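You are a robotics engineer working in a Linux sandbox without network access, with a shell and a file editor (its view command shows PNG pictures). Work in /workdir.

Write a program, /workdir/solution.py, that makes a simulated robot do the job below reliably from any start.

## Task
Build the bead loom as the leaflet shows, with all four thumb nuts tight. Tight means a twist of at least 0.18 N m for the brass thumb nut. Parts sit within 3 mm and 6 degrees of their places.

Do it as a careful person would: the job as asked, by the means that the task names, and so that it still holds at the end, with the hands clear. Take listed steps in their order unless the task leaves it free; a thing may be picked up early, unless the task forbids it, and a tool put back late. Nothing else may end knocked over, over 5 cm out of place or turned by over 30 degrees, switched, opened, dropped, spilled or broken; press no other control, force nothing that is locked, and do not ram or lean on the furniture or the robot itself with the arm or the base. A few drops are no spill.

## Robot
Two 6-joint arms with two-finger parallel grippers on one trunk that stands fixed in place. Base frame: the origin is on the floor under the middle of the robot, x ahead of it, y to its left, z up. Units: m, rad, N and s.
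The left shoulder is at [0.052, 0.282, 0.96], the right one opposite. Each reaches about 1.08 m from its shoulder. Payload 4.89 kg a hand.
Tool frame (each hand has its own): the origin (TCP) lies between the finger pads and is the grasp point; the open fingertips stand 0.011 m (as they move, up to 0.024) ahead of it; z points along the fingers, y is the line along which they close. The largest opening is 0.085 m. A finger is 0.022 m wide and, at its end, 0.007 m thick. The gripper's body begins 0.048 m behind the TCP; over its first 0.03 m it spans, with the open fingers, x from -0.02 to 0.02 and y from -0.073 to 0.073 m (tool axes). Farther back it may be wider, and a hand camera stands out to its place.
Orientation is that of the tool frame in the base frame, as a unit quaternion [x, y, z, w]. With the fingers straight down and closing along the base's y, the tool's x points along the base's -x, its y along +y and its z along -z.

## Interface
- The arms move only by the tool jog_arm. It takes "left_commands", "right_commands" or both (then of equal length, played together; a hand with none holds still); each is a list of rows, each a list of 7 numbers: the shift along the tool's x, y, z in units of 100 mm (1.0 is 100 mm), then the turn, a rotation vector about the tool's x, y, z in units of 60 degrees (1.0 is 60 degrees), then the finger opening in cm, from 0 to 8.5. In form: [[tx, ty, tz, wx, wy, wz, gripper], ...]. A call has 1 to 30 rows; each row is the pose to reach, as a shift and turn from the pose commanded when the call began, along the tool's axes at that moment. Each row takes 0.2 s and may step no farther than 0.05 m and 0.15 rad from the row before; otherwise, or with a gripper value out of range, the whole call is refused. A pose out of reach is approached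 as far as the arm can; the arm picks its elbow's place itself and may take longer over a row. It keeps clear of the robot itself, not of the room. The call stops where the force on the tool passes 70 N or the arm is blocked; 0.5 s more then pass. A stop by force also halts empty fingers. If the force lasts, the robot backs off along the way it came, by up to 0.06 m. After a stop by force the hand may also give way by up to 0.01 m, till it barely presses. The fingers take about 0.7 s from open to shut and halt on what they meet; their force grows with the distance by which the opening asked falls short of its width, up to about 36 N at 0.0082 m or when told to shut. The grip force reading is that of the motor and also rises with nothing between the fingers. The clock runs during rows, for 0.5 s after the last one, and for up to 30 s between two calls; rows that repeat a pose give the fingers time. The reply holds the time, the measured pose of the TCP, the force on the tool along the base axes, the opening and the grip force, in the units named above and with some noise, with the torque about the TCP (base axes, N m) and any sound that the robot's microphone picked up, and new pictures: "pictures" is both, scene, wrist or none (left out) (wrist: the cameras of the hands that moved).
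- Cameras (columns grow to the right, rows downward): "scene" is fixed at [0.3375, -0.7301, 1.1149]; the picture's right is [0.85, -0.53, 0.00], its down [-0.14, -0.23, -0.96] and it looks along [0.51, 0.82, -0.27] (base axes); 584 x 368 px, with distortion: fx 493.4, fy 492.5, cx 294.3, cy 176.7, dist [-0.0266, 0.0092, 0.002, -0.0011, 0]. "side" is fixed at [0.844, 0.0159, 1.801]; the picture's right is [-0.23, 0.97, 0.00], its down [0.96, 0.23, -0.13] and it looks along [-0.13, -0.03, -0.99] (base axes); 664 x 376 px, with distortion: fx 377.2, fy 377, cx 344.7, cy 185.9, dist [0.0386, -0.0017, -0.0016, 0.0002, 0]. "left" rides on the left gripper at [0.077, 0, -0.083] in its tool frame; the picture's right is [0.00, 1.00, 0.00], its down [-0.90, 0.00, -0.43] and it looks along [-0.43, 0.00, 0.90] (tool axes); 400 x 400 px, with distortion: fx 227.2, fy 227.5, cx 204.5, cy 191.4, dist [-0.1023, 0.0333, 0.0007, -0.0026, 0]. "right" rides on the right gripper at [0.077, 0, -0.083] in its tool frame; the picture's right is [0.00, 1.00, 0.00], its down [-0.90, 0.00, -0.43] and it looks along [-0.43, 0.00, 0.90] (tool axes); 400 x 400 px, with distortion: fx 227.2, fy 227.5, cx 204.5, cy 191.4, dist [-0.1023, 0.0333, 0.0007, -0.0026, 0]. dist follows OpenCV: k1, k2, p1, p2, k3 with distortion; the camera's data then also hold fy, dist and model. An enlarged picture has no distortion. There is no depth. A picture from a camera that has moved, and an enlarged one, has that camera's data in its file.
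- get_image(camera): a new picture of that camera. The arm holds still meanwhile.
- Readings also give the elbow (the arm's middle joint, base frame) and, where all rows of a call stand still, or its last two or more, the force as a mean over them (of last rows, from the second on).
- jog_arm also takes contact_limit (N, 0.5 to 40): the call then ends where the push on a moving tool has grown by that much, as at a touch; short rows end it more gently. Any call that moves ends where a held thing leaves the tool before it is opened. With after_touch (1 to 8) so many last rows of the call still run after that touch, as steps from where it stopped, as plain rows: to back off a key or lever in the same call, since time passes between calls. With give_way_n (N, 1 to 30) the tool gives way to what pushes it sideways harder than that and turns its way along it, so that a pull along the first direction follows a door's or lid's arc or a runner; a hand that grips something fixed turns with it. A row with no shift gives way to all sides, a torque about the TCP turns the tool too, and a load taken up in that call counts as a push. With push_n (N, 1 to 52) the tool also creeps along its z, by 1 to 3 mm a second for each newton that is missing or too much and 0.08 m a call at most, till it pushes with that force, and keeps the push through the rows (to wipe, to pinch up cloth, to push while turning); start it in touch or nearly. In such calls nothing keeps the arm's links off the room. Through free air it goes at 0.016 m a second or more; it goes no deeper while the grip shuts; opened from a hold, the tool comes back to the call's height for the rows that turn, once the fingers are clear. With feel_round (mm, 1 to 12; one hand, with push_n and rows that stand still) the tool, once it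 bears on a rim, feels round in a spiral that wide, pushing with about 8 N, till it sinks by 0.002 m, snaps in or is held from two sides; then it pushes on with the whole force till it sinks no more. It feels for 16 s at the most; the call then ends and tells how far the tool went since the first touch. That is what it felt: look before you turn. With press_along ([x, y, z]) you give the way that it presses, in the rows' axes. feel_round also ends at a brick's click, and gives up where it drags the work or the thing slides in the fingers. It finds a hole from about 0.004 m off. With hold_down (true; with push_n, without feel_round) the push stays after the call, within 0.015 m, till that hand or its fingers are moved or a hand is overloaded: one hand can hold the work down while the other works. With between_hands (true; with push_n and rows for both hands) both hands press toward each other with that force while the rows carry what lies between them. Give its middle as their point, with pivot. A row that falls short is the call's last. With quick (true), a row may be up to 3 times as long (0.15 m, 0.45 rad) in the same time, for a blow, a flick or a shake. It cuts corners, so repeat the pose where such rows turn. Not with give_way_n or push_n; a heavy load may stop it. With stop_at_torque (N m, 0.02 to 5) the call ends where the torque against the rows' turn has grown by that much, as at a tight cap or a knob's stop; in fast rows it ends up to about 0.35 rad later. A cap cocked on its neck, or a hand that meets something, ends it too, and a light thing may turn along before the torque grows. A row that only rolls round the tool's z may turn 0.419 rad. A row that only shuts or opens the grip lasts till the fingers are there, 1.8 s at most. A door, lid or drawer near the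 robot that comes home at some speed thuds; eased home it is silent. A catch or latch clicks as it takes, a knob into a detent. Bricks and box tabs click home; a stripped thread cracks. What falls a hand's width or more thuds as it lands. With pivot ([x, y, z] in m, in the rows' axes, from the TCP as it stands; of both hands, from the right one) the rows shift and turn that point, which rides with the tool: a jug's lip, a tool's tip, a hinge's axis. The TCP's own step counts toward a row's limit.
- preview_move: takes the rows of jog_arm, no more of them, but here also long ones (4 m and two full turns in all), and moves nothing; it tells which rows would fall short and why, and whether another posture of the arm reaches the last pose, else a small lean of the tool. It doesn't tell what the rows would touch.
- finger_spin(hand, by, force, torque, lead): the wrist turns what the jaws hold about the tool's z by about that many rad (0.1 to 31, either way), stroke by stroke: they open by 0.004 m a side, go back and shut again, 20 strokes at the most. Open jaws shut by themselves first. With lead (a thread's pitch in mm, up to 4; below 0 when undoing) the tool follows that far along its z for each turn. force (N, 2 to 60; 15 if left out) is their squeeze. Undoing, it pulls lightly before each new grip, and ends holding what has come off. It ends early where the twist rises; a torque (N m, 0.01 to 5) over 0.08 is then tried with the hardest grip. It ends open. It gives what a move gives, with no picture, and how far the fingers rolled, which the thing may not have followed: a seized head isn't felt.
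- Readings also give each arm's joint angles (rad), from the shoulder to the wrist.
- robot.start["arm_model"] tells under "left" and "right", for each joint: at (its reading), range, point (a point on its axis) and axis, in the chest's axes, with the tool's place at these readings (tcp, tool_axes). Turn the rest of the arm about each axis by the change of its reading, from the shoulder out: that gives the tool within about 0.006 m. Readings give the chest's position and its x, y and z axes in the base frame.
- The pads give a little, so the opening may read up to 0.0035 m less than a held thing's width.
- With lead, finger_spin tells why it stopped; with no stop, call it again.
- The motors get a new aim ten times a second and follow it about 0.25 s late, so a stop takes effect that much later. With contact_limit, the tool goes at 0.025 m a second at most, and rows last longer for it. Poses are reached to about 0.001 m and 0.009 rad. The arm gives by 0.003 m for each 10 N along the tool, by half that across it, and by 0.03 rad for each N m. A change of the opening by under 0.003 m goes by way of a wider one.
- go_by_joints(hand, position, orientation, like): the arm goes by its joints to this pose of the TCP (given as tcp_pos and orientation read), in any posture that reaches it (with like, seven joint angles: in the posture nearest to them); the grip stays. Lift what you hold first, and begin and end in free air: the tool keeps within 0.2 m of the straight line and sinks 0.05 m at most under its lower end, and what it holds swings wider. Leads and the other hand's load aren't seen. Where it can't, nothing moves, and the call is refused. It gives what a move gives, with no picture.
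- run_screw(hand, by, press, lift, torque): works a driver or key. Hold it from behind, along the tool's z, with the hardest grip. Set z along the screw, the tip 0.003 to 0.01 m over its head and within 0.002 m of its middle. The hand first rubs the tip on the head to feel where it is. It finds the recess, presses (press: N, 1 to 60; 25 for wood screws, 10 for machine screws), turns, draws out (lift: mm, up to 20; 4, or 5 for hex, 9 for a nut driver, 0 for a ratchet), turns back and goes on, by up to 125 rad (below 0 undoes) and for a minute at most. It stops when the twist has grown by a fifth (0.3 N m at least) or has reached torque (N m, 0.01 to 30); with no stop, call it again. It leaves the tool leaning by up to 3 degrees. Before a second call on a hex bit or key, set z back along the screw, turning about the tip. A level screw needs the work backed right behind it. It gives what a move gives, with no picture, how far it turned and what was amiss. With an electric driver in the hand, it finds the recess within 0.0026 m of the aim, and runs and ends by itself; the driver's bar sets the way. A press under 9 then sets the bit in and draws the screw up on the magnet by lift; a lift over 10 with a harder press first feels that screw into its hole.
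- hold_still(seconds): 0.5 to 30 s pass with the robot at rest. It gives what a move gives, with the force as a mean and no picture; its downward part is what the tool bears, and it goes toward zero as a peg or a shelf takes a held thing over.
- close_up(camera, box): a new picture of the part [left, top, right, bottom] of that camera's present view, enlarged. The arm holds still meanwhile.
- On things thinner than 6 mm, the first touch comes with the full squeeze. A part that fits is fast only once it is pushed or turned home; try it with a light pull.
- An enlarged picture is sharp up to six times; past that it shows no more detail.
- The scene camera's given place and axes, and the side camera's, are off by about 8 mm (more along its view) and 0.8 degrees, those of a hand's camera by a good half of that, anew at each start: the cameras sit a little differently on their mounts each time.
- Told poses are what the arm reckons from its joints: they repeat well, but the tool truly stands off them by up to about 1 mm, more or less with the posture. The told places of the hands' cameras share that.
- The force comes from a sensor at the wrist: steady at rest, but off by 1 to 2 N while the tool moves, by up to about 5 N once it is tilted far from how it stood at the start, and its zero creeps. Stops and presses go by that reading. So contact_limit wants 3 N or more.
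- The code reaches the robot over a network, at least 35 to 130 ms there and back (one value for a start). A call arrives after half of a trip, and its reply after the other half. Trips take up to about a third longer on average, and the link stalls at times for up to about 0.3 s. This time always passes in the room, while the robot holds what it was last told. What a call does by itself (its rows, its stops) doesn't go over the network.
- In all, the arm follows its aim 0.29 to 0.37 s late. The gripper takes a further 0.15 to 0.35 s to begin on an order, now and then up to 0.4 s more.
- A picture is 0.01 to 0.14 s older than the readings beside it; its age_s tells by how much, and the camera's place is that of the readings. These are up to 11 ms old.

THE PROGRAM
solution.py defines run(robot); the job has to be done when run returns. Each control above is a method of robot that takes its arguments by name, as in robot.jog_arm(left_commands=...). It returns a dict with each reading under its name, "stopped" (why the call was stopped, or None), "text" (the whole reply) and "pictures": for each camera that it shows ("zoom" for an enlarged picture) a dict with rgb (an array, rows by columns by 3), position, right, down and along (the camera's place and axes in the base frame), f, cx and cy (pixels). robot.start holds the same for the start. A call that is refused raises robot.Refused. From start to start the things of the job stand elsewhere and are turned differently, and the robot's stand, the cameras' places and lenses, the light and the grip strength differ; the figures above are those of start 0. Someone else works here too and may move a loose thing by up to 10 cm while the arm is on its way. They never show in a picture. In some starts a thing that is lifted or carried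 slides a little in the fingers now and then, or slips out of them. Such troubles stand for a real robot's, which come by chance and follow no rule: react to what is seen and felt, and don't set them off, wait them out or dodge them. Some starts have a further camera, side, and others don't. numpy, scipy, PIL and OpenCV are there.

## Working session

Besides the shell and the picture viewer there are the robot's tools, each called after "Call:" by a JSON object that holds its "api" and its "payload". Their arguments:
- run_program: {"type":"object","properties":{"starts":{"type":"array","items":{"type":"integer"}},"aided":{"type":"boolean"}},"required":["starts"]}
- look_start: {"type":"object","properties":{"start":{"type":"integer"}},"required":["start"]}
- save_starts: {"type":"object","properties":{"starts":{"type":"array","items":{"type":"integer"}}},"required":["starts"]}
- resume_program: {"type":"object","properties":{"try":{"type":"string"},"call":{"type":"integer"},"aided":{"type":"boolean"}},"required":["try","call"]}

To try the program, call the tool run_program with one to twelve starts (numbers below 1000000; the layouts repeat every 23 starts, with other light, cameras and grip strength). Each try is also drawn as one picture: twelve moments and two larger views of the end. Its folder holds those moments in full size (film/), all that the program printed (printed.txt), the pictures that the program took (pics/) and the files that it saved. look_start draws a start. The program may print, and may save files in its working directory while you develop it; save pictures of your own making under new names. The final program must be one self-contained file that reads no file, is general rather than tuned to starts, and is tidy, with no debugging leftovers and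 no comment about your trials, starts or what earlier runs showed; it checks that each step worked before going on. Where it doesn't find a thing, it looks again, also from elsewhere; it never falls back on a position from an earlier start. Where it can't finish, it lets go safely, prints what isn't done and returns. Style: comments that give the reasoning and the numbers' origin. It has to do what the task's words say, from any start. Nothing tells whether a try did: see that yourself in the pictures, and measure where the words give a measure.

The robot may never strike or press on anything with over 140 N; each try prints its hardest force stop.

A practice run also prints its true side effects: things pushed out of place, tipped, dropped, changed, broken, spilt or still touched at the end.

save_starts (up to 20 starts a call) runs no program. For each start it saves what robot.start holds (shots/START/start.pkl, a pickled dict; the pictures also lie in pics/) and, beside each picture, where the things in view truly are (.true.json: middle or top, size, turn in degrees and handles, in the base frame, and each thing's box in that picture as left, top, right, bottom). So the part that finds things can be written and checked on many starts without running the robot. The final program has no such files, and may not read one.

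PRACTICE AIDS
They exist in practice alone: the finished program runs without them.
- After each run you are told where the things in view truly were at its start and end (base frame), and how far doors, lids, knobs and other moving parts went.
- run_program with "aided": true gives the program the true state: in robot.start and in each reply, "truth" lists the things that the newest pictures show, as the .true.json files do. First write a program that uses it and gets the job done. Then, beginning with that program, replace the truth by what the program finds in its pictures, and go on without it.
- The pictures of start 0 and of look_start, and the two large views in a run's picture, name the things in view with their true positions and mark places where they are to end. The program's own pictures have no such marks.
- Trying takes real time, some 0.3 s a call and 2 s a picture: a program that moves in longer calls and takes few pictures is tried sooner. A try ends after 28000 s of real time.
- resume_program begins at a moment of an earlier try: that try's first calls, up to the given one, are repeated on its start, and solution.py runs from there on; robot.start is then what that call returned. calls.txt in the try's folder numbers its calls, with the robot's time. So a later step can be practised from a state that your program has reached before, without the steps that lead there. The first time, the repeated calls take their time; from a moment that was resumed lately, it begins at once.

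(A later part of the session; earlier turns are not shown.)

```bash
cd /workdir; cat src/a_geometry.py src/b_parts.py
```

```text
import copy
import itertools
from collections import namedtuple
from functools import cached_property, lru_cache

import cv2
import numpy as np
from scipy.optimize import linprog
from scipy.spatial import cKDTree
from scipy.spatial.transform import Rotation

MM = 1e-3
X, Y, Z = np.eye(3)


# ---------------------------------------------------------------- rigid poses
def turn(vector):
    return Rotation.from_rotvec(vector).as_matrix()


def turn_vector(matrix):
    return Rotation.from_matrix(matrix[:3, :3]).as_rotvec()


def pose(position=(0, 0, 0), axes=np.eye(3)):
    result = np.eye(4)
    result[:3, :3], result[:3, 3] = axes, position
    return result


def shift(x=0.0, y=0.0, z=0.0):
    return pose((x, y, z))


def at_height(frame, z):
    return shift(z=z - frame[2, 3]) @ frame


def spin(axis, angle):
    return pose(axes=turn(np.asarray(axis) * angle))


def inverse(frame):
    return pose(-frame[:3, :3].T @ frame[:3, 3], frame[:3, :3].T)


def apply(frame, points):
    return np.asarray(points) @ frame[:3, :3].T + frame[:3, 3]


def unit(vector):
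    return vector / np.maximum(np.linalg.norm(vector, axis=-1, keepdims=True), 1e-12)


def angle_between(a, b):
    return float(np.arccos(np.clip(unit(a) @ unit(b), -1, 1)))


def heading(vector):
    return float(np.arctan2(vector[1], vector[0]))


def turn_between(a, b):
    """The shortest turn that takes direction a to direction b."""
    return turn(unit(np.cross(a, b)) * angle_between(a, b))


def gap(frame, other):
    """Distance and angle between two poses."""
    step = inverse(frame) @ other
    return np.linalg.norm(step[:3, 3]), np.linalg.norm(turn_vector(step))


def box_distance(points, boxes):
    """Distance of each point from the nearest of some (low, high) boxes; below 0 inside."""
    outside = np.maximum(boxes[:, 0] - points[:, None], points[:, None] - boxes[:, 1])
    distance = np.linalg.norm(np.maximum(outside, 0), axis=2) + np.minimum(outside.max(axis=2), 0)
    return distance.min(axis=1)


def first_hit(starts, ends, boxes):
    """The share of each line from start to end that is free before it meets one of the boxes."""
    way = ends - starts
    way = np.where(np.abs(way) < 1e-9, 1e-9, way)[:, None]
    a, b = (boxes[:, 0] - starts[:, None]) / way, (boxes[:, 1] - starts[:, None]) / way
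    enter, leave = np.maximum(np.minimum(a, b).max(axis=2), 0), np.maximum(a, b).min(axis=2)
    return np.where(enter < leave, enter, 1).min(axis=1, initial=1)


# ---------------------------------------------------------------- part models
class Shape:
    """A part as solid boxes (for sight and clearance) and as edges (for fitting to pictures).

    It is described in mm, x along its length and z up, and kept in m.
    """

    def __init__(self, name, material, spacing):
        self.name, self.material, self.spacing = name, material, spacing
        self.solids, self.cores, self.rows, self.rods = [], [], [], []

    def steps(self, length, least=2):
        count = max(least, int(round(length / self.spacing)))
        return (np.arange(count) + 0.5) / count

    def edge(self, a, b, normal, other_normal):
        a, b = np.array(a, float), np.array(b, float)
        for t in self.steps(np.linalg.norm(b - a)):
            self.rows.append([(a + t * (b - a)) * MM, unit(b - a), normal, other_normal])

    def circle(self, centre, axis, radius, hole=False):
        first = unit(np.cross(axis, Y))
        second = np.cross(axis, first)
        for angle in 2 * np.pi * self.steps(2 * np.pi * radius, least=12):
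            out = np.cos(angle) * first + np.sin(angle) * second
            self.rows.append([(centre + radius * out) * MM, np.cross(axis, out), axis, axis if hole else out])

    def solid(self, low, high):
        self.solids.append(np.array([low, high]) * MM)
        self.cores.append((np.array([low, high]) + [[0.8], [-0.8]]) * MM)

    def outline(self, low, high, bottom=True):
        for along, first, second in ((0, 1, 2), (1, 0, 2), (2, 0, 1)):
            for i, j in itertools.product((0, 1), repeat=2):
                if second == 2 and j == 0 and not bottom:
                    continue
                a, b = np.array(low, float), np.array(high, float)
                a[first] = b[first] = (low, high)[i][first]
                a[second] = b[second] = (low, high)[j][second]
                self.edge(a, b, (2 * i - 1) * np.eye(3)[first], (2 * j - 1) * np.eye(3)[second])

    def block(self, low, high, bottom=True):
        self.solid(low, high)
        self.outline(low, high, bottom)

    def rod(self, centre, axis, radius, length):
        centre, half = np.array(centre, float), axis * length / 2
        across = (1 - np.abs(axis)) * radius
        self.solids.append(np.array([centre - half - across, centre + half + across]) * MM)
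        self.cores.append(np.array([centre - 0.97 * half - 0.7 * across, centre + 0.97 * half + 0.7 * across]) * MM)
        for t in self.steps(length):
            self.rods.append([(centre + (2 * t - 1) * half) * MM, axis, radius * MM * np.ones(3)])

    def add(self, other, frame, edges=True):
        """Take in another shape, placed with its axes along ours."""
        self.solids += list(np.sort(apply(frame, other.solids), axis=1))
        self.cores += list(np.sort(apply(frame, other.cores), axis=1))
        if edges:
            self.rows += [[apply(frame, row[0]), *row[1:] @ frame[:3, :3].T] for row in other.rows]
            self.rods += [[apply(frame, centre), frame[:3, :3] @ axis, radius] for centre, axis, radius in other.rods]

    def finish(self):
        self.solids, self.cores = np.array(self.solids), np.array(self.cores)
        self.rows, self.rods = np.array(self.rows, float), np.array(self.rods, float).reshape(-1, 3, 3)
        self.low, self.high = self.solids[:, 0].min(axis=0), self.solids[:, 1].max(axis=0)
        self.corners = np.array(list(itertools.product(*zip(self.low, self.high))))
        return self

    @cached_property
    def skin(self):
        """Points on the surface, at most 6 mm apart."""
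        faces = []
        for low, high in self.solids:
            ticks = [np.linspace(a, b, int(np.ceil((b - a) / (6 * MM))) + 1) for a, b in zip(low, high)]
            grid = np.stack(np.meshgrid(*ticks), axis=-1).reshape(-1, 3)
            faces.append(grid[((grid == low) | (grid == high)).any(axis=1)])
        return np.concatenate(faces)

    def edges_from(self, eye):
        """Points, tangents and outward normals of the edges that face an eye, in the part's frame.

        The normal is zero for an edge that is not on the outline.
        """
        points, tangents, first, second = self.rows.transpose(1, 0, 2)
        sight = unit(eye - points)
        a, b = (first * sight).sum(axis=1), (second * sight).sum(axis=1)
        rim = (np.minimum(a, b) < 0.03)[:, None]
        outward = unit(np.cross(tangents, sight)) * rim
        outward *= np.sign((outward * (first + second)).sum(axis=1))[:, None]
        found = [np.stack([points, tangents, outward])[:, np.maximum(a, b) > 0.08]]
        if len(self.rods):
            centres, axes, radii = self.rods.transpose(1, 0, 2)
            sight = eye - centres
            sight -= axes * (sight * axes).sum(axis=1, keepdims=True)
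            sine = np.minimum(radii / np.linalg.norm(sight, axis=1, keepdims=True), 1)
            for sign in (1, -1):
                out = unit(sight) * sine + sign * np.cross(axes, unit(sight)) * np.sqrt(1 - sine ** 2)
                found.append(np.stack([centres + radii * out, axes, out])[:, sine[:, 0] < 0.5])
        return np.concatenate(found, axis=1)


# All sizes are in mm, measured in enlarged pictures of the kit and in the leaflet's plan view.
STUDS = [(x, y) for y in (-40, 40) for x in (-50, 50)]
PLATE, STUD_TOP, SIDE_HEIGHT, RAIL_HEIGHT, NUT_HEIGHT = 17, 83.2, 50, 9, 14
ROLLER_NOTCH, COIL_NOTCH = (112, 30), (80, 10)  # distance from the middle, depth
PIN_RADIUS = 4


def make_board():
    shape = Shape("board", "felt", 12)
    shape.solid((-165, -360, -10), (165, 360, 0))
    for sign in (-1, 1):  # the felt's border within the wooden frame
        shape.edge((157 * sign, -351.7, -0.7), (157 * sign, 351.7, -0.7), Z, Z)
        shape.edge((-157, 351.7 * sign, -0.7), (157, 351.7 * sign, -0.7), Z, Z)
    return shape.finish()


def make_racks():
    """What is fixed on the board: battens for the rails, pegs for the sides and cradles for the bars."""
    shape = Shape("racks", "wood", 6)
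    for sign in (-1, 1):
        shape.solid((90 * sign - 4, -261, 0), (90 * sign + 4, -169, 7.5))
        for y in (190, 245):
            shape.solid((50 * sign - 3, y - 3, 0), (50 * sign + 3, y + 3, 6))
        for x, y in itertools.product((-60, 75), (-306, 309)):
            shape.solid((x + 40 * sign - 4, y - 10, 0), (x + 40 * sign + 4, y + 10, 17))
    return shape.finish()


def make_slab(name, low, high):
    shape = Shape(name, "table", 6)
    shape.solid(low, high)
    return shape.finish()


@lru_cache(maxsize=None)
def make_margin(shape):
    """The room that the fingers need beside the middle of a part."""
    half = (min(shape.high[0] / MM + 8, 40), shape.high[1] / MM + 24, shape.high[2] / MM + 16)
    return make_slab("margin", np.negative(half), half)


def make_base():
    shape = Shape("base", "wood", 6)
    shape.block((-139.2, -56.4, 3), (139.2, 56.4, PLATE - 1.2))  # to the middle of its rounded edges
    for sign in (-1, 1):
        shape.block((60 * sign - 3.4, -25.6, PLATE), (60 * sign + 3.4, 25.6, PLATE + 6), bottom=False)
    for x, y in STUDS:
        shape.rod((x, y, (PLATE + STUD_TOP - 1.5) / 2), Z, 2.9, STUD_TOP - 1.5 - PLATE)
        shape.circle(np.array([x, y, STUD_TOP]), Z, 1.8, hole=True)
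    return shape.finish()


def make_dish():
    shape = Shape("dish", "teal", 5)
    shape.outline((-55, -28, -9), (55, 28, 9))
    shape.solid((-55, -28, -9), (55, 28, -6))
    for sign in (-1, 1):
        shape.solid((-55, 26.75 * sign - 1.25, -9), (55, 26.75 * sign + 1.25, 9))
        shape.solid((53.75 * sign - 1.25, -28, -9), (53.75 * sign + 1.25, 28, 9))
        shape.edge((-52.5, 25.5 * sign, 9), (52.5, 25.5 * sign, 9), Z, Z)
        shape.edge((52.5 * sign, -25.5, 9), (52.5 * sign, 25.5, 9), Z, Z)
    return shape.finish()


def make_side():
    shape = Shape("side", "dark", 5)
    top = SIDE_HEIGHT / 2
    half = [(0, top)]
    for middle, depth in (COIL_NOTCH, ROLLER_NOTCH):
        half += [(middle - 6.2, top), (middle - 5, top - 1.2), (middle - 5, top - depth),
                 (middle + 5, top - depth), (middle + 5, top - 1.2), (middle + 6.2, top)]
    half += [(130, top), (130, -top)]
    profile = np.array([(-x, z) for x, z in half[:0:-1]] + half[1:], float)
    corners = np.insert(profile, 1, 0, axis=1)
    ways = unit(np.roll(corners, -1, axis=0) - corners)
    normals = np.cross(ways, Y)
    for i, corner in enumerate(corners):
        following = corners[(i + 1) % len(corners)]
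        if np.linalg.norm(following - corner) > 4:
            for sign in (-1, 1):
                shape.edge(corner + 8 * sign * Y, following + 8 * sign * Y, normals[i], sign * Y)
        if ways[i] @ normals[i - 1] < 0:
            shape.edge(corner - 8 * Y, corner + 8 * Y, normals[i - 1], normals[i])
    for sign in (-1, 1):
        for a, b, depth in ((0, 75, 0), (75, 85, COIL_NOTCH[1]), (85, 107, 0), (107, 117, ROLLER_NOTCH[1]),
                            (117, 130, 0)):
            shape.solid((min(a * sign, b * sign), -8, -top), (max(a * sign, b * sign), 8, top - depth))
        for face in (-1, 1):
            shape.circle(np.array([50 * sign, 0, face * top]), face * Z, 3.5, hole=True)
    return shape.finish()


def make_rail():
    shape = Shape("rail", "wood", 5)
    shape.block((-130, -8, -RAIL_HEIGHT / 2), (130, 8, RAIL_HEIGHT / 2))
    for sign, face in itertools.product((-1, 1), repeat=2):
        shape.circle(np.array([50 * sign, 0, face * RAIL_HEIGHT / 2]), face * Z, 3.5, hole=True)
    return shape.finish()


def make_bar(name, material, radius):
    shape = Shape(name, material, 3)
    shape.rod((0, 0, 0), X, radius, 59.4)
    for sign in (-1, 1):
        shape.rod((39.5 * sign, 0, 0), X, PIN_RADIUS, 19.6)
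        shape.circle(29.7 * sign * X, sign * X, radius)
        shape.circle(48.8 * sign * X, sign * X, PIN_RADIUS)  # where the chamfer begins
    return shape.finish()


def make_nut():
    shape = Shape("nut", "brass", 3)
    shape.rod((0, 0, 2), Z, 12.8, 10)  # the knurled wheel
    shape.rod((0, 0, -5), Z, 7, 4)  # the boss under it
    shape.circle(6.6 * Z, Z, 12.5)
    shape.circle(-2.6 * Z, -Z, 12.5)
    for face in (-1, 1):
        shape.circle(face * NUT_HEIGHT / 2 * Z, face * Z, 3.4, hole=True)
    return shape.finish()


BOARD, BASE, DISH, SIDE, RAIL, NUT = make_board(), make_base(), make_dish(), make_side(), make_rail(), make_nut()
ROLLER, COIL = make_bar("roller", "wood", 10.8), make_bar("coil bar", "steel", 6.1)
RACKS = make_racks()
TABLE = make_slab("table", (-300, -700, -60), (500, 700, -10))
LEAFLET = make_slab("leaflet", (0, -300, 0), (60, 300, 400))


# Where a part belongs on the base, and how far above that it can first touch the loom on its way in.
Place = namedtuple("Place", "shape frame entry")


def make_places():
    """The places in the leaflet's order: dish, sides, rollers, coil bars, cap rails, nuts."""
    top, across = PLATE + SIDE_HEIGHT, spin(Z, np.pi / 2)

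    def place(shape, x, y, z, entry):
        return Place(shape, shift(x * MM, y * MM, z * MM) @ (across if shape in (ROLLER, COIL) else np.eye(4)), entry * MM)

    places = [place(DISH, 0, 0, PLATE + 9, 7)]
    places += [place(SIDE, 0, y, PLATE + SIDE_HEIGHT / 2, STUD_TOP - PLATE) for y in (-40, 40)]
    for shape, (x, depth) in ((ROLLER, ROLLER_NOTCH), (COIL, COIL_NOTCH)):
        entry = depth - PIN_RADIUS + shape.high[2] / MM
        places += [place(shape, x * sign, 0, top - depth + PIN_RADIUS, entry) for sign in (-1, 1)]
    places += [place(RAIL, 0, y, top + RAIL_HEIGHT / 2, STUD_TOP - top) for y in (-40, 40)]
    top += RAIL_HEIGHT
    return places + [place(NUT, x, y, top + NUT_HEIGHT / 2, STUD_TOP - top) for x, y in STUDS]


PLACES = make_places()


@lru_cache(maxsize=None)
def make_loom(filled):
    """The base with the parts in these places. The dish and the bars have play, so they lend it no edges."""
    loom = Shape("loom", "wood", 6)
    loom.add(BASE, np.eye(4))
    for shape, frame, _ in (PLACES[index] for index in filled):
        loom.add(shape, frame, edges=shape not in (DISH, ROLLER, COIL))
    return loom.finish()


def fingertip(opening):
    """How far the fingertips stand ahead of the TCP: they swing on 57 mm links, 11 to 24 mm."""
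    return 11 * MM + 53 * MM * (np.sqrt(1 - (opening / (114.3 * MM) - 0.087) ** 2) - 0.755)


def make_pads(opening):
    """The light grey flanks of the two finger pads, which the hand camera always has before it."""
    shape = Shape("pads", "black", 2)
    gap, tip = opening / 2 / MM, fingertip(opening) / MM
    for sign in (-1, 1):
        inner, outer = sign * (gap + 1.4), sign * (gap + 6.6)
        shape.edge((11, inner, tip - 37), (11, inner, tip - 3), X, -sign * Y)
        shape.edge((11, outer, tip - 37), (11, outer, tip - 14), X, sign * Y)
        shape.edge((11, inner + sign, tip - 37.5), (11, outer - sign, tip - 37.5), X, -Z)
        shape.solid((-11, min(inner, outer), tip - 37.5), (10, max(inner, outer), tip))
    return shape.finish()


@lru_cache(maxsize=None)
def make_hand(millimetres):
    """The gripper at this opening, with its camera, as boxes that enclose it in the tool frame."""
    shape = Shape("hand", "black", 6)
    gap, tip = millimetres / 2, fingertip(millimetres * MM) / MM
    shape.solid((-38, -45, -150), (38, 45, -70))
    shape.solid((-20, -73, -110), (20, 73, -56))
    shape.solids.append(np.array([(55, -25, -112), (100, 25, -70)]) * MM)  # the camera hides nothing from itself
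    for x, inner, outer, back, front in ((11, gap, gap + 7, tip - 38, tip),  # pad
                                         (9, gap, gap + 11, tip - 38, tip - 3),  # its backing, which tapers
                                         (9, gap, gap + 14, tip - 38, tip - 9),
                                         (14, gap + 2, gap + 22, tip - 70, tip - 36),  # finger
                                         (20, gap + 8, min(gap + 45, 73), -70, tip - 54)):  # knuckle
        shape.solid((-x, inner, back), (x, outer, front))
        shape.solid((-x, -outer, back), (x, -inner, front))
    return shape.finish()
```

```bash
cd /workdir; cat src/c_vision.py src/d_search.py
```

```text
# ---------------------------------------------------------------- pictures
# Mean and spread of each material's colour, measured against the felt in the same picture, which
# cancels exposure and colour cast: redness ln(R/G), yellowness -ln(B/G) - 1.3 redness, ln brightness.
MATERIALS = {
    "felt": ((0.0, 0.0, -0.1), (0.06, 0.05, 0.4)),
    "teal": ((-0.5, 0.9, 0.0), (0.25, 0.35, 0.5)),
    "brass": ((0.36, 0.52, 0.3), (0.09, 0.14, 0.55)),
    "dark": ((0.35, -0.1, -0.35), (0.1, 0.055, 0.55)),
    "wood": ((0.36, 0.06, 0.5), (0.035, 0.03, 0.27)),
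    "table": ((0.295, 0.105, 0.4), (0.025, 0.03, 0.4)),
    "steel": ((0.16, 0.02, 0.4), (0.04, 0.04, 0.35)),
    "black": ((0.17, 0.03, -1.2), (0.07, 0.07, 0.4)),
}


class Thing:
    """A shape at a pose; `support` is the share of its visible edges that the last fit found in the pictures."""

    def __init__(self, shape, frame, support=0.0):
        self.shape, self.frame, self.support = shape, frame, support

    @property
    def position(self):
        return self.frame[:3, 3]

    def distance(self, points):
        return box_distance(apply(inverse(self.frame), points), self.shape.solids)

    def top(self, points):
        """Height of the thing's top at each point of a plan; 0 beside it."""
        feet, back = points * [1, 1, 0], inverse(self.frame)
        return 1 - first_hit(apply(back, feet + Z), apply(back, feet), self.shape.solids)

    def room(self, obstacles, enough=0.02):
        """The least distance to any of the obstacles, up to `enough`; below 0 where they overlap."""
        least = enough
        for other in obstacles:
            frame, low, high = inverse(other.frame) @ self.frame, other.shape.low - least, other.shape.high + least
            corners = apply(frame, self.shape.corners)
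            if (corners.min(axis=0) > high).any() or (corners.max(axis=0) < low).any():
                continue
            points = apply(frame, self.shape.skin)
            near = ((points > low) & (points < high)).all(axis=1)
            if near.any():
                least = min(least, box_distance(points[near], other.shape.solids).min())
            if least < 0:
                break
        return least


class Camera:
    """What is learnt of a camera: the correction of its told pose, and the colour that felt has in it."""

    def __init__(self):
        self.frame, self.felt = np.eye(4), None

    def learn_felt(self, views):
        blueness = np.concatenate([view.blueness for view in views])
        colours = np.concatenate([view.colours for view in views])
        self.felt = np.median(colours[blueness > np.percentile(blueness, 95) - 0.12], axis=0)


class View:
    def __init__(self, picture, camera=None, hands=()):
        self.rgb = np.ascontiguousarray(picture["rgb"])
        self.image = self.rgb.astype(np.float32)
        axes = np.column_stack([picture[k] for k in ("right", "down", "along")])
        self.told = pose(picture["position"], Rotation.from_matrix(axes).as_matrix())
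        self.focal = np.array([picture["f"], picture.get("fy", picture["f"])], float)
        self.centre = np.array([picture["cx"], picture["cy"]], float)
        self.dist = np.array(picture.get("dist", np.zeros(5)), float)
        self.size = np.array(self.rgb.shape[1::-1])
        self.camera, self.hands = camera or Camera(), list(hands)

    @property
    def frame(self):
        return self.told @ self.camera.frame

    @property
    def eye(self):
        return self.frame[:3, 3]

    @cached_property
    def colours(self):
        red, green, blue = np.log(cv2.GaussianBlur(self.image, (0, 0), 0.8) + 4).transpose(2, 0, 1)
        return np.stack([red - green, green - blue - 1.3 * (red - green), (red + green + blue) / 3], axis=-1)

    @cached_property
    def blueness(self):
        """About 0.5 higher on felt than on wood, and 0.2 higher than on grey, teal or the arms' light blue."""
        return -self.colours[..., 0] - self.colours[..., 1]

    @cached_property
    def materials(self):
        """For each material, how likely each pixel is to show it."""
        colours = self.colours - self.camera.felt
        felt = np.abs(colours[..., :2]).sum(axis=2) < 0.1
        if felt.mean() > 0.01:
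            colours[..., 2] -= np.median(colours[felt, 2])
        odds = {name: np.exp(-0.5 * (((colours - np.float32(mean)) / np.float32(spread)) ** 2).sum(axis=2))
                / np.float32(np.prod(spread) ** 0.5) for name, (mean, spread) in MATERIALS.items()}
        total = sum(odds.values()) + 0.02
        return {name: value / total for name, value in odds.items()}

    def project(self, points):
        local = apply(inverse(self.frame), points)
        depth = np.maximum(local[..., 2], 1e-3)
        x, y = np.clip(local[..., 0] / depth, -3, 3), np.clip(local[..., 1] / depth, -3, 3)
        k1, k2, p1, p2, k3 = self.dist
        r2 = x * x + y * y
        radial = 1 + r2 * (k1 + r2 * (k2 + r2 * k3))
        bent = np.stack([x * radial + 2 * p1 * x * y + p2 * (r2 + 2 * x * x),
                         y * radial + p1 * (r2 + 2 * y * y) + 2 * p2 * x * y], axis=-1)
        return bent * self.focal + self.centre

    def sample(self, image, pixels):
        return cv2.remap(image, pixels.astype(np.float32), None, cv2.INTER_LINEAR)

    def shows(self, points, things):
        """Whether points lie in the picture and are hidden by none of the things."""
        pixels = self.project(points)
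        seen = ((pixels > 3) & (pixels < self.size - 4)).all(axis=1)
        for thing in things:
            if seen.any():
                back = inverse(thing.frame)
                seen[seen] = first_hit(apply(back, points[seen]), apply(back, self.eye), thing.shape.cores) == 1
        return seen

    def uncovered(self, things):
        """A picture that is 0 on the hands and on these things and 1 elsewhere."""
        mask = np.ones(self.rgb.shape[:2], np.float32)
        for thing in (*self.hands, *things):
            for box in thing.shape.solids:
                corners = apply(thing.frame, list(itertools.product(*box.T)))
                if apply(inverse(self.frame), corners)[:, 2].min() > 0:
                    cv2.fillConvexPoly(mask, cv2.convexHull(np.int32(np.round(self.project(corners)))), 0)
        return mask


class Edges:
    """The visible edge points of a thing in one view, and the picture's edges within `reach` across each of them."""

    def __init__(self, view, thing, blockers, reach):
        self.view, self.thing = view, thing
        self.reach = max(reach * view.focal[0] / np.linalg.norm(view.eye - thing.position), 1.5)  # in pixels
        edges = thing.shape.edges_from(apply(inverse(thing.frame), view.eye))
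        self.points, tangents, outward = edges[:, view.shows(apply(thing.frame, edges[0]), blockers)]
        self.lengthwise = np.abs(tangents[:, 0]) > 0.99
        if len(self.points):
            probes = self.points + MM * np.array([0 * tangents, tangents, outward])
            self.pixels, ahead, beside = view.project(apply(thing.frame, probes))
            along = unit(ahead - self.pixels)
            self.across = along[:, ::-1] * [-1, 1]
            self.scan(along, np.sign(((beside - self.pixels) * self.across).sum(axis=1)))

    def scan(self, along, outside):
        """Find, every half pixel across the model's edges, whether there is an edge, how clear, and just where."""
        view, material = self.view, self.thing.shape.material
        offsets = np.arange(-np.ceil(self.reach) - 1.5, np.ceil(self.reach) + 1.6, 0.5)
        line = self.pixels[:, None] + offsets[:, None] * self.across[:, None]
        profile = np.mean([view.sample(view.image, line + t * along[:, None]) for t in (-1.2, 0, 1.2)], axis=0)
        light = (profile / 255) ** 1.8  # the lens blurs light, not the gamma-coded grey values
        size = np.linalg.norm(light[:, 3:] - light[:, :-3], axis=2)
        left, middle, right = size[:, :-2], size[:, 1:-1], size[:, 2:]
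        # Shadows and wood grain change the brightness alone, so a change of hue counts for more.
        ratio = np.log(profile[:, 4:-1] + 12) - np.log(profile[:, 1:-4] + 12)
        shade = ratio.mean(axis=2, keepdims=True)
        self.strength = np.sqrt(shade[..., 0] ** 2 + 4 * ((ratio - shade) ** 2).sum(axis=2))
        self.strength *= (middle >= left) & (middle > right)
        self.appeal = np.sqrt(np.minimum(self.strength, 0.6))
        if material in ("teal", "brass", "steel"):  # where the part's own colour ends, or else the felt begins
            share = view.sample(-view.materials["felt"] if material == "steel" else view.materials[material], line)
            self.appeal *= 1 + 3 * np.maximum((share[:, :-5] - share[:, 5:]) * outside[:, None], 0)
        self.offsets = (offsets[5:] + offsets[:-5]) / 2
        self.exact = self.offsets + 0.25 * np.clip((left - right) / np.minimum(left - 2 * middle + right, -1e-9), -1, 1)

    def motion(self):
        """How far the points have moved across their edges since the scan, in pixels, and the derivatives
        of that by six motions of the thing and six of the camera."""
        view, world = self.view, apply(self.thing.frame, self.points)
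        probes = view.project(world + 1e-4 * np.array([0 * X, X, Y, Z])[:, None])
        slope = ((probes[1:] - probes[0]) * self.across).sum(axis=2).T / 1e-4
        local = -slope @ view.frame[:3, :3]
        derivatives = np.hstack([slope, np.cross(world - self.thing.position, slope),
                                 local, np.cross(apply(inverse(view.frame), world), local)])
        return ((probes[0] - self.pixels) * self.across).sum(axis=1), derivatives

    def votes(self, motions):
        """For each of many motions of the thing, how well its edges then lie on the picture's."""
        nearness = np.exp(-0.5 * ((self.offsets[:, None] - self.offsets) / max(0.7, self.reach / 10)) ** 2)
        table = np.pad(np.float32((self.appeal[:, None] * nearness).max(axis=2)), ((0, 0), (1, 1)))
        columns = np.rint(2 * (self.motion()[1][:, :6] @ motions.T - self.offsets[0]) + 1).astype(int)
        return np.take_along_axis(table, np.clip(columns, 0, table.shape[1] - 1), axis=1).sum(axis=0)

    @cached_property
    def matches(self):
        """Offset and strength of the likeliest edge for each point."""
        best = (self.appeal * np.exp(-0.5 * (self.offsets / (0.8 * self.reach)) ** 2)).argmax(axis=1)
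        return self.exact[np.arange(len(best)), best], self.strength[np.arange(len(best)), best]


SAMPLES = np.random.default_rng(0).uniform(-1, 1, (1500, 6)) * np.linspace(0, 1, 1500)[:, None] ** 0.2


def fit(thing, views, freedom, reaches, others=(), pads=None):
    """Move a thing until its model edges lie on the pictures' edges.

    `freedom` is the spread allowed about the starting pose: three shifts and three turns, along the base axes
    or as a 6 x 6 matrix whose columns are the free motions. Parts have many parallel edges close together,
    so a vote among motions up to the first of the `reaches` (mm) comes first; robust Gauss-Newton steps follow
    for the others. Given `pads`, a view and the finger pads in it, the views' camera is corrected too.
    """
    def scan(reach):
        found = [Edges(view, thing, [thing, *view.hands, *others], reach * MM) for view in views]
        return [edges for edges in found if len(edges.points)]

    def move(step):
        thing.frame = pose(thing.position + step[:3], turn(step[3:6]) @ thing.frame[:3, :3])

    camera, basis = views[0].camera, np.diag([0] * 6 + [5 * MM] * 3 + [0.01] * 3) * bool(pads)
    basis[:6, :6] = freedom = np.diag(freedom) if np.ndim(freedom) == 1 else freedom
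    sway = np.linalg.norm(freedom[:3], axis=0) + np.linalg.norm(freedom[3:], axis=0) * thing.shape.high[0]
    motions = SAMPLES * np.minimum(2, reaches[0] * MM / (sway + 1e-9)) @ freedom.T
    move(motions[np.argmax(sum(edges.votes(motions) for edges in scan(1.4 * reaches[0])))])
    moved = np.zeros(12)
    for reach in reaches[1:]:
        found = scan(reach) + (4 * [Edges(*pads, [], 0.7 * MM)] if pads else [])
        for _ in range(3):
            normal, gradient, hits, count = np.eye(12), -moved.copy(), np.zeros(2), np.zeros(2)
            for edges in found:
                (offsets, strength), (done, derivatives) = edges.matches, edges.motion()
                derivatives[:, :6] *= edges.thing is thing
                miss, jacobian = (offsets - done) / edges.reach, derivatives @ basis / edges.reach
                weight = 4 * np.clip((strength - 0.04) / 0.3, 0, 1) / (1 + (miss / 0.3) ** 2) ** 2
                normal += jacobian.T @ (jacobian * weight[:, None])
                gradient += jacobian.T @ (miss * weight)
                if edges.thing is thing:
                    hits += np.bincount(edges.lengthwise, (strength > 0.08) & (np.abs(miss) < 0.67), 2)
                    count += np.bincount(edges.lengthwise, minlength=2)
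            step = np.linalg.solve(normal, gradient)
            moved += step
            step = basis @ step
            move(step)
            camera.frame = camera.frame @ pose(step[6:9], turn(step[9:]))
            # Long edges match wherever the part is along its length, so the others must agree by themselves.
            overall = hits.sum() / max(count.sum(), 20)
            thing.support = min(overall, (hits[0] + 8 * overall) / (count[0] + 8))


def find_pads(view, pads):
    """Shift a hand camera's mount until the pads' flanks lie on two light stripes in its picture."""
    light = np.ascontiguousarray(view.colours[..., 2])
    points, _, _, outward = pads.shape.rows.transpose(1, 0, 2)
    pairs = apply(inverse(view.told) @ pads.frame, np.stack([points - 1.2 * MM * outward, points + MM * outward]))
    shifts = np.array(list(itertools.product(range(-14, 15), repeat=3))) * MM
    inside, outside = (view.sample(light, view.project(apply(view.frame, row - shifts[:, None]))) for row in pairs)
    # The flank is evenly lit and about half as light again as the black rubber and plastic beside it.
    score = np.clip(inside - outside, -0.1, 0.35).mean(axis=1) - 0.5 * inside.std(axis=1)
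    view.camera.frame = pose(shifts[score.argmax()])


# ---------------------------------------------------------------- finding things
class Plan:
    """A plan view: a grid about the origin of a level frame, filled in from pictures."""

    def __init__(self, frame, half_size, cell):
        self.frame, self.cell = frame, cell
        x, y = np.meshgrid(*(np.arange(-half, half + cell / 2, cell) for half in half_size))
        self.points = apply(frame, np.stack([x, y, 0 * x], axis=-1))

    def gather(self, views, pictures, masks, height):
        """The mean of what the pictures show this high above each cell."""
        total, count = 0, 0
        for view, picture, mask in zip(views, pictures, masks):
            pixels = view.project(self.points + np.multiply.outer(height, Z))
            total, count = total + view.sample(picture * mask, pixels), count + view.sample(mask, pixels)
        return total / np.maximum(count, 1)

    def rectangles(self, image, size, halo, count, allowed=1):
        """Scores and frames of the rectangles that best fill with the image and have none around them."""
        half = np.array(size) / 2
        ticks = np.arange(-(reach := int(np.hypot(*(half + halo)) / self.cell)), reach + 1) * self.cell
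        offsets = np.stack([*np.meshgrid(ticks, ticks), np.zeros((len(ticks),) * 2)], axis=-1)
        yaws = np.linspace(0, np.pi, 4 * int(0.4 * half[0] / self.cell) if size[0] > size[1] else 1, False)
        scores = []
        for yaw in yaws:
            outside = (np.abs(offsets @ turn(yaw * Z))[..., :2] - half).max(axis=2)
            inner, ring = np.clip(0.5 - outside / self.cell, 0, 1), (outside > self.cell / 2) & (outside < halo)
            kernel = np.float32(inner / inner.sum() - ring / ring.sum())
            scores.append(cv2.filter2D(image, -1, kernel, borderType=cv2.BORDER_REPLICATE))
        score, best = np.max(scores, axis=0) * allowed, np.argmax(scores, axis=0)
        found = []
        for _ in range(count):
            cell = np.unravel_index(score.argmax(), score.shape)
            frame = pose(self.points[cell], self.frame[:3, :3] @ turn(yaws[best[cell]] * Z))
            found.append((score[cell], frame))
            score[(np.abs(apply(inverse(frame), self.points)[..., :2]) < half + halo).all(axis=2)] = 0
        return found


def find_board(views, heights):
    """The board, with its x pointing away from the robot, from the patch of felt; None if there is none."""
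    plan, masks = Plan(shift(x=0.6), (0.7, 1.1), 0.01), [view.uncovered([]) for view in views]
    felt = [np.clip((view.blueness - np.percentile(view.blueness, 20) - 0.3) / 0.15, 0, 1) for view in views]
    options = []
    for height in heights:
        (score, frame), = plan.rectangles(plan.gather(views, felt, masks, height), (0.703, 0.314), 0.04, 1)
        options.append((score, shift(z=height) @ frame @ spin(Z, np.pi / 2)))
    score, frame = max(options, key=lambda option: option[0])
    board = Thing(BOARD, frame if frame[:2, 0] @ frame[:2, 3] > 0 else frame @ spin(Z, np.pi))
    board.support = score
    return board if score > 0.15 else None


# How a part can lie: its roll about its length, the outline and the height of its top, and the height of
# its origin (mm; for rails and bars between lying in the rack and lying on the felt).
STANCES = {
    BASE: [(0, (280, 114), PLATE, 0)],
    SIDE: [(0, (260, 16), 48, 25), (np.pi / 2, (260, 50), 16, 8)],
    DISH: [(0, (110, 56), 12, 9)],
    RAIL: [(0, (260, 16), 14, 9)],
    ROLLER: [(0, (92, 17), 17, 14)],
    COIL: [(0, (60, 13), 17, 14)],
    NUT: [(0, (23, 23), 11, 7)],
}
RACKED = {RAIL: 12 * MM, ROLLER: 16 * MM, COIL: 16 * MM}  # height of the middle when in the rack
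FREE = np.array([8 * MM, 8 * MM, 8 * MM, 0.2, 0.2, 0.1])
LEVEL = FREE * [1, 1, 0, 0, 0, 1]
LEANS = {NUT: (0.35, 0.7, 1.05), DISH: (0.2,)}  # tilts to try for what may lean on the board's edge


def tidy_axes(shape, axes):
    """Of the orientations that look alike, the one with z most nearly up and, for a nut, x level."""
    if shape in (ROLLER, COIL):
        across = unit(np.cross(Z, axes[:, 0]))
        return np.column_stack([axes[:, 0], across, np.cross(axes[:, 0], across)])
    if shape in (RAIL, NUT) and axes[2, 2] < 0:
        axes = axes @ turn(np.pi * X)
    if shape is NUT and axes[2, 2] < 0.9999:
        across = unit(np.cross(Z, axes[:, 2]))
        return np.column_stack([across, np.cross(axes[:, 2], across), axes[:, 2]])
    return axes


def levelled(axes):
    """The nearest orientation in which a part lies on one of its long faces."""
    return turn_between(max((*axes.T[1:], *-axes.T[1:]), key=lambda axis: axis[2]), Z) @ axes


class Bench:
    """The board and what is fixed about it."""

    def __init__(self, frame):
        self.frame = frame
        self.board, self.racks, self.table = (Thing(shape, frame) for shape in (BOARD, RACKS, TABLE))
        self.leaflet = Thing(LEAFLET, frame @ shift(0.18, 0, TABLE.high[2]) @ spin(Y, np.radians(30)))
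        self.fixed = [self.board, self.racks, self.table, self.leaflet]

    def ground(self, points):
        """Height of what lies under points: the felt, or the table 10 mm lower."""
        inside = (np.abs(apply(inverse(self.frame), points)[..., :2]) < BOARD.high[:2]).all(axis=-1)
        return self.frame[2, 3] + np.where(inside, 0.0, TABLE.high[2])

    def on_table(self, points):
        """The table ends 45 mm before the board and 215 mm beside it; the leaflet stands 20 mm behind it."""
        x, y, _ = np.moveaxis(apply(inverse(self.frame), points), -1, 0)
        return (x > -0.21) & ((x < 0.175) | (np.abs(y) > 0.3)) & (np.abs(y) < 0.54)

    def rest(self, shape, frame):
        """The frame raised or lowered until the part stands on the felt, the table or its rack."""
        skin = apply(frame, shape.skin)
        lowest = skin[skin[:, 2] < skin[:, 2].min() + MM].mean(axis=0)
        frame = shift(z=self.ground(lowest) - skin[:, 2].min() + max(shape.low[2], 0)) @ frame
        if shape in RACKED and self.racks.distance(apply(frame, shape.skin)).min() < -MM:
            frame[2, 3] = self.frame[2, 3] + RACKED[shape]
        return frame

    def settle(self, shape, frame, others):
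        """The pose, near a level one, in which a part rests on pegs, racks or other parts: its middle as low as can be."""
        arms = apply(frame, shape.skin * [1, 0.8, 1]) - frame[:3, 3]  # what barely overlaps a peg slides off it
        floor = np.max([thing.top(frame[:3, 3] + arms) for thing in (self.board, self.table, self.racks, *others)], axis=0)
        planes = np.column_stack([np.ones(len(arms)), arms[:, :2]])
        height, *slope = linprog((1, 0, 0), -planes, arms[:, 2] - floor, bounds=[(0, 2), (-0.6, 0.6), (-0.6, 0.6)]).x
        axes = turn_between(Z, np.array([-slope[0], -slope[1], 1])) @ frame[:3, :3]
        return pose((*frame[:2, 3], height), tidy_axes(shape, axes))

    def refine(self, thing, views, others):
        """The best fit near a guess: resting level, unless a tilted or raised pose suits the pictures better."""
        shape = thing.shape
        probes = apply(thing.frame, np.outer((-0.7, 0, 0.7), shape.high[0] * X))
        views = [view for view in views if view.shows(probes, []).any()]
        if not views:
            return Thing(shape, thing.frame)

        def attempt(frame, freedom, reaches):
            trial = Thing(shape, frame)
            fit(trial, views, freedom, reaches, [self.board, *others])
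            return Thing(shape, pose(trial.position, tidy_axes(shape, trial.frame[:3, :3])), trial.support)

        def rested(trial, freedom):
            """Slide it along the line of sight, which a single picture fixes least, to its resting height."""
            sight = unit(np.mean([unit(view.eye - trial.position) for view in views], axis=0))
            rise = self.rest(shape, trial.frame)[2, 3] - trial.position[2]
            return attempt(pose(sight * rise / sight[2]) @ trial.frame, freedom, (2, 1.2, 0.8))

        level = levelled(thing.frame[:3, :3]) if shape is not NUT else self.frame[:3, :3]
        best = flat = rested(attempt(self.rest(shape, pose(thing.position, level)), LEVEL, (7, 2)), LEVEL)
        ground = self.ground(apply(flat.frame, shape.corners + 3 * MM * np.sign(shape.corners)))
        if np.ptp(ground) == 0 and flat.room([self.racks, *others]) > 3 * MM:
            return flat  # it has nothing to lean on
        if flat.room([self.board]) < -1.5 * MM:
            flat.support *= 0.7  # there is no room for it to lie flat beside the board
        starts = [thing.frame, self.settle(shape, flat.frame, others)]
        for angle, way in itertools.product(LEANS.get(shape, ()) if flat.support < 0.75 else (), (X, Y, -X, -Y)):
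            axes = tidy_axes(shape, turn(angle * self.frame[:3, :3] @ way) @ flat.frame[:3, :3])
            starts.append(self.rest(shape, pose(flat.position, axes)))
        for frame in starts:
            trial = attempt(frame, FREE, (3, 3, 2, 1, 0.8))
            slope = np.linalg.norm(turn_vector(trial.frame[:3, :3] @ levelled(trial.frame[:3, :3]).T))
            raised = trial.position[2] - self.rest(shape, trial.frame)[2, 3]
            if slope > (0.17 if shape is NUT else 0.08) and raised < 4 * MM:
                trial = rested(trial, FREE * [1, 1, 0.03, 1, 1, 1])
            elif raised < 4 * MM:
                continue
            if trial.support > max(best.support, flat.support + 0.06):
                best = trial
        return best

    def guesses(self, shape, count, views, others):
        """Scores and rough poses of the patches on the board or the table that have a part's colour and outline."""
        plan = Plan(self.frame, (0.3, 0.56), 3 * MM)
        x, y, _ = apply(inverse(self.frame), plan.points).transpose(2, 0, 1)
        allowed = self.on_table(plan.points)
        border = np.abs(np.maximum(np.abs(x) - 0.161, np.abs(y) - 0.356)) < 6 * MM  # the board's wooden frame
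        materials = ("wood", "dark", "teal") if shape is BASE else (shape.material,)  # the base may carry parts
        pictures = [sum(view.materials[name] for name in materials) for view in views]
        masks = [view.uncovered(others) for view in views]
        floor, guesses = self.ground(plan.points) - self.frame[2, 3], []
        for roll, size, top, height in STANCES[shape]:
            image = plan.gather(views, pictures, masks, floor + top * MM) * ~(border & (shape.material == "wood"))
            for score, frame in plan.rectangles(image, np.array(size) * MM, 12 * MM, count, allowed):
                frame[2, 3] = self.ground(frame[:3, 3]) + height * MM
                guesses += [(score, Thing(shape, frame @ spin(X, angle))) for angle in sorted({roll, -roll})]
        return guesses

    def search(self, shape, count, views, others):
        """Up to `count` parts of one shape, besides the other things, on the board or the table round it."""
        rated = []
        for score, guess in self.guesses(shape, count + 2, views, others):
            if score > 0.2:
                thing = self.refine(guess, views, others)
                rated.append((thing.support * np.sqrt(score * stands_out(thing, views, others)), thing))
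        found = []
        for rating, thing in sorted(rated, key=lambda pair: -pair[0]):
            skin = apply(thing.frame, shape.skin)
            if rating > 0.2 and all((other.distance(skin) < MM).mean() < 0.1 for other in others + found):
                found.append(thing)
        return found[:count]


def stands_out(thing, views, others):
    """By how much the part's material is likelier just inside its outline than just outside."""
    values = [np.zeros((2, 5))]
    for view in views:
        points, _, outward = thing.shape.edges_from(apply(inverse(thing.frame), view.eye))
        world = apply(thing.frame, points)
        seen = outward.any(axis=1) & view.shows(world, [thing, *view.hands, *others])
        if seen.any():
            step = outward[seen] @ thing.frame[:3, :3].T
            pixels = view.project(np.stack([world[seen] - 3 * MM * step, world[seen] + 4 * MM * step]))
            materials = ("steel", "wood") if thing.shape is COIL else (thing.shape.material,)
            values.append(view.sample(sum(view.materials[name] for name in materials), pixels))
    return max(0.0, np.hstack(values).mean(axis=1) @ (1, -0.5))
```

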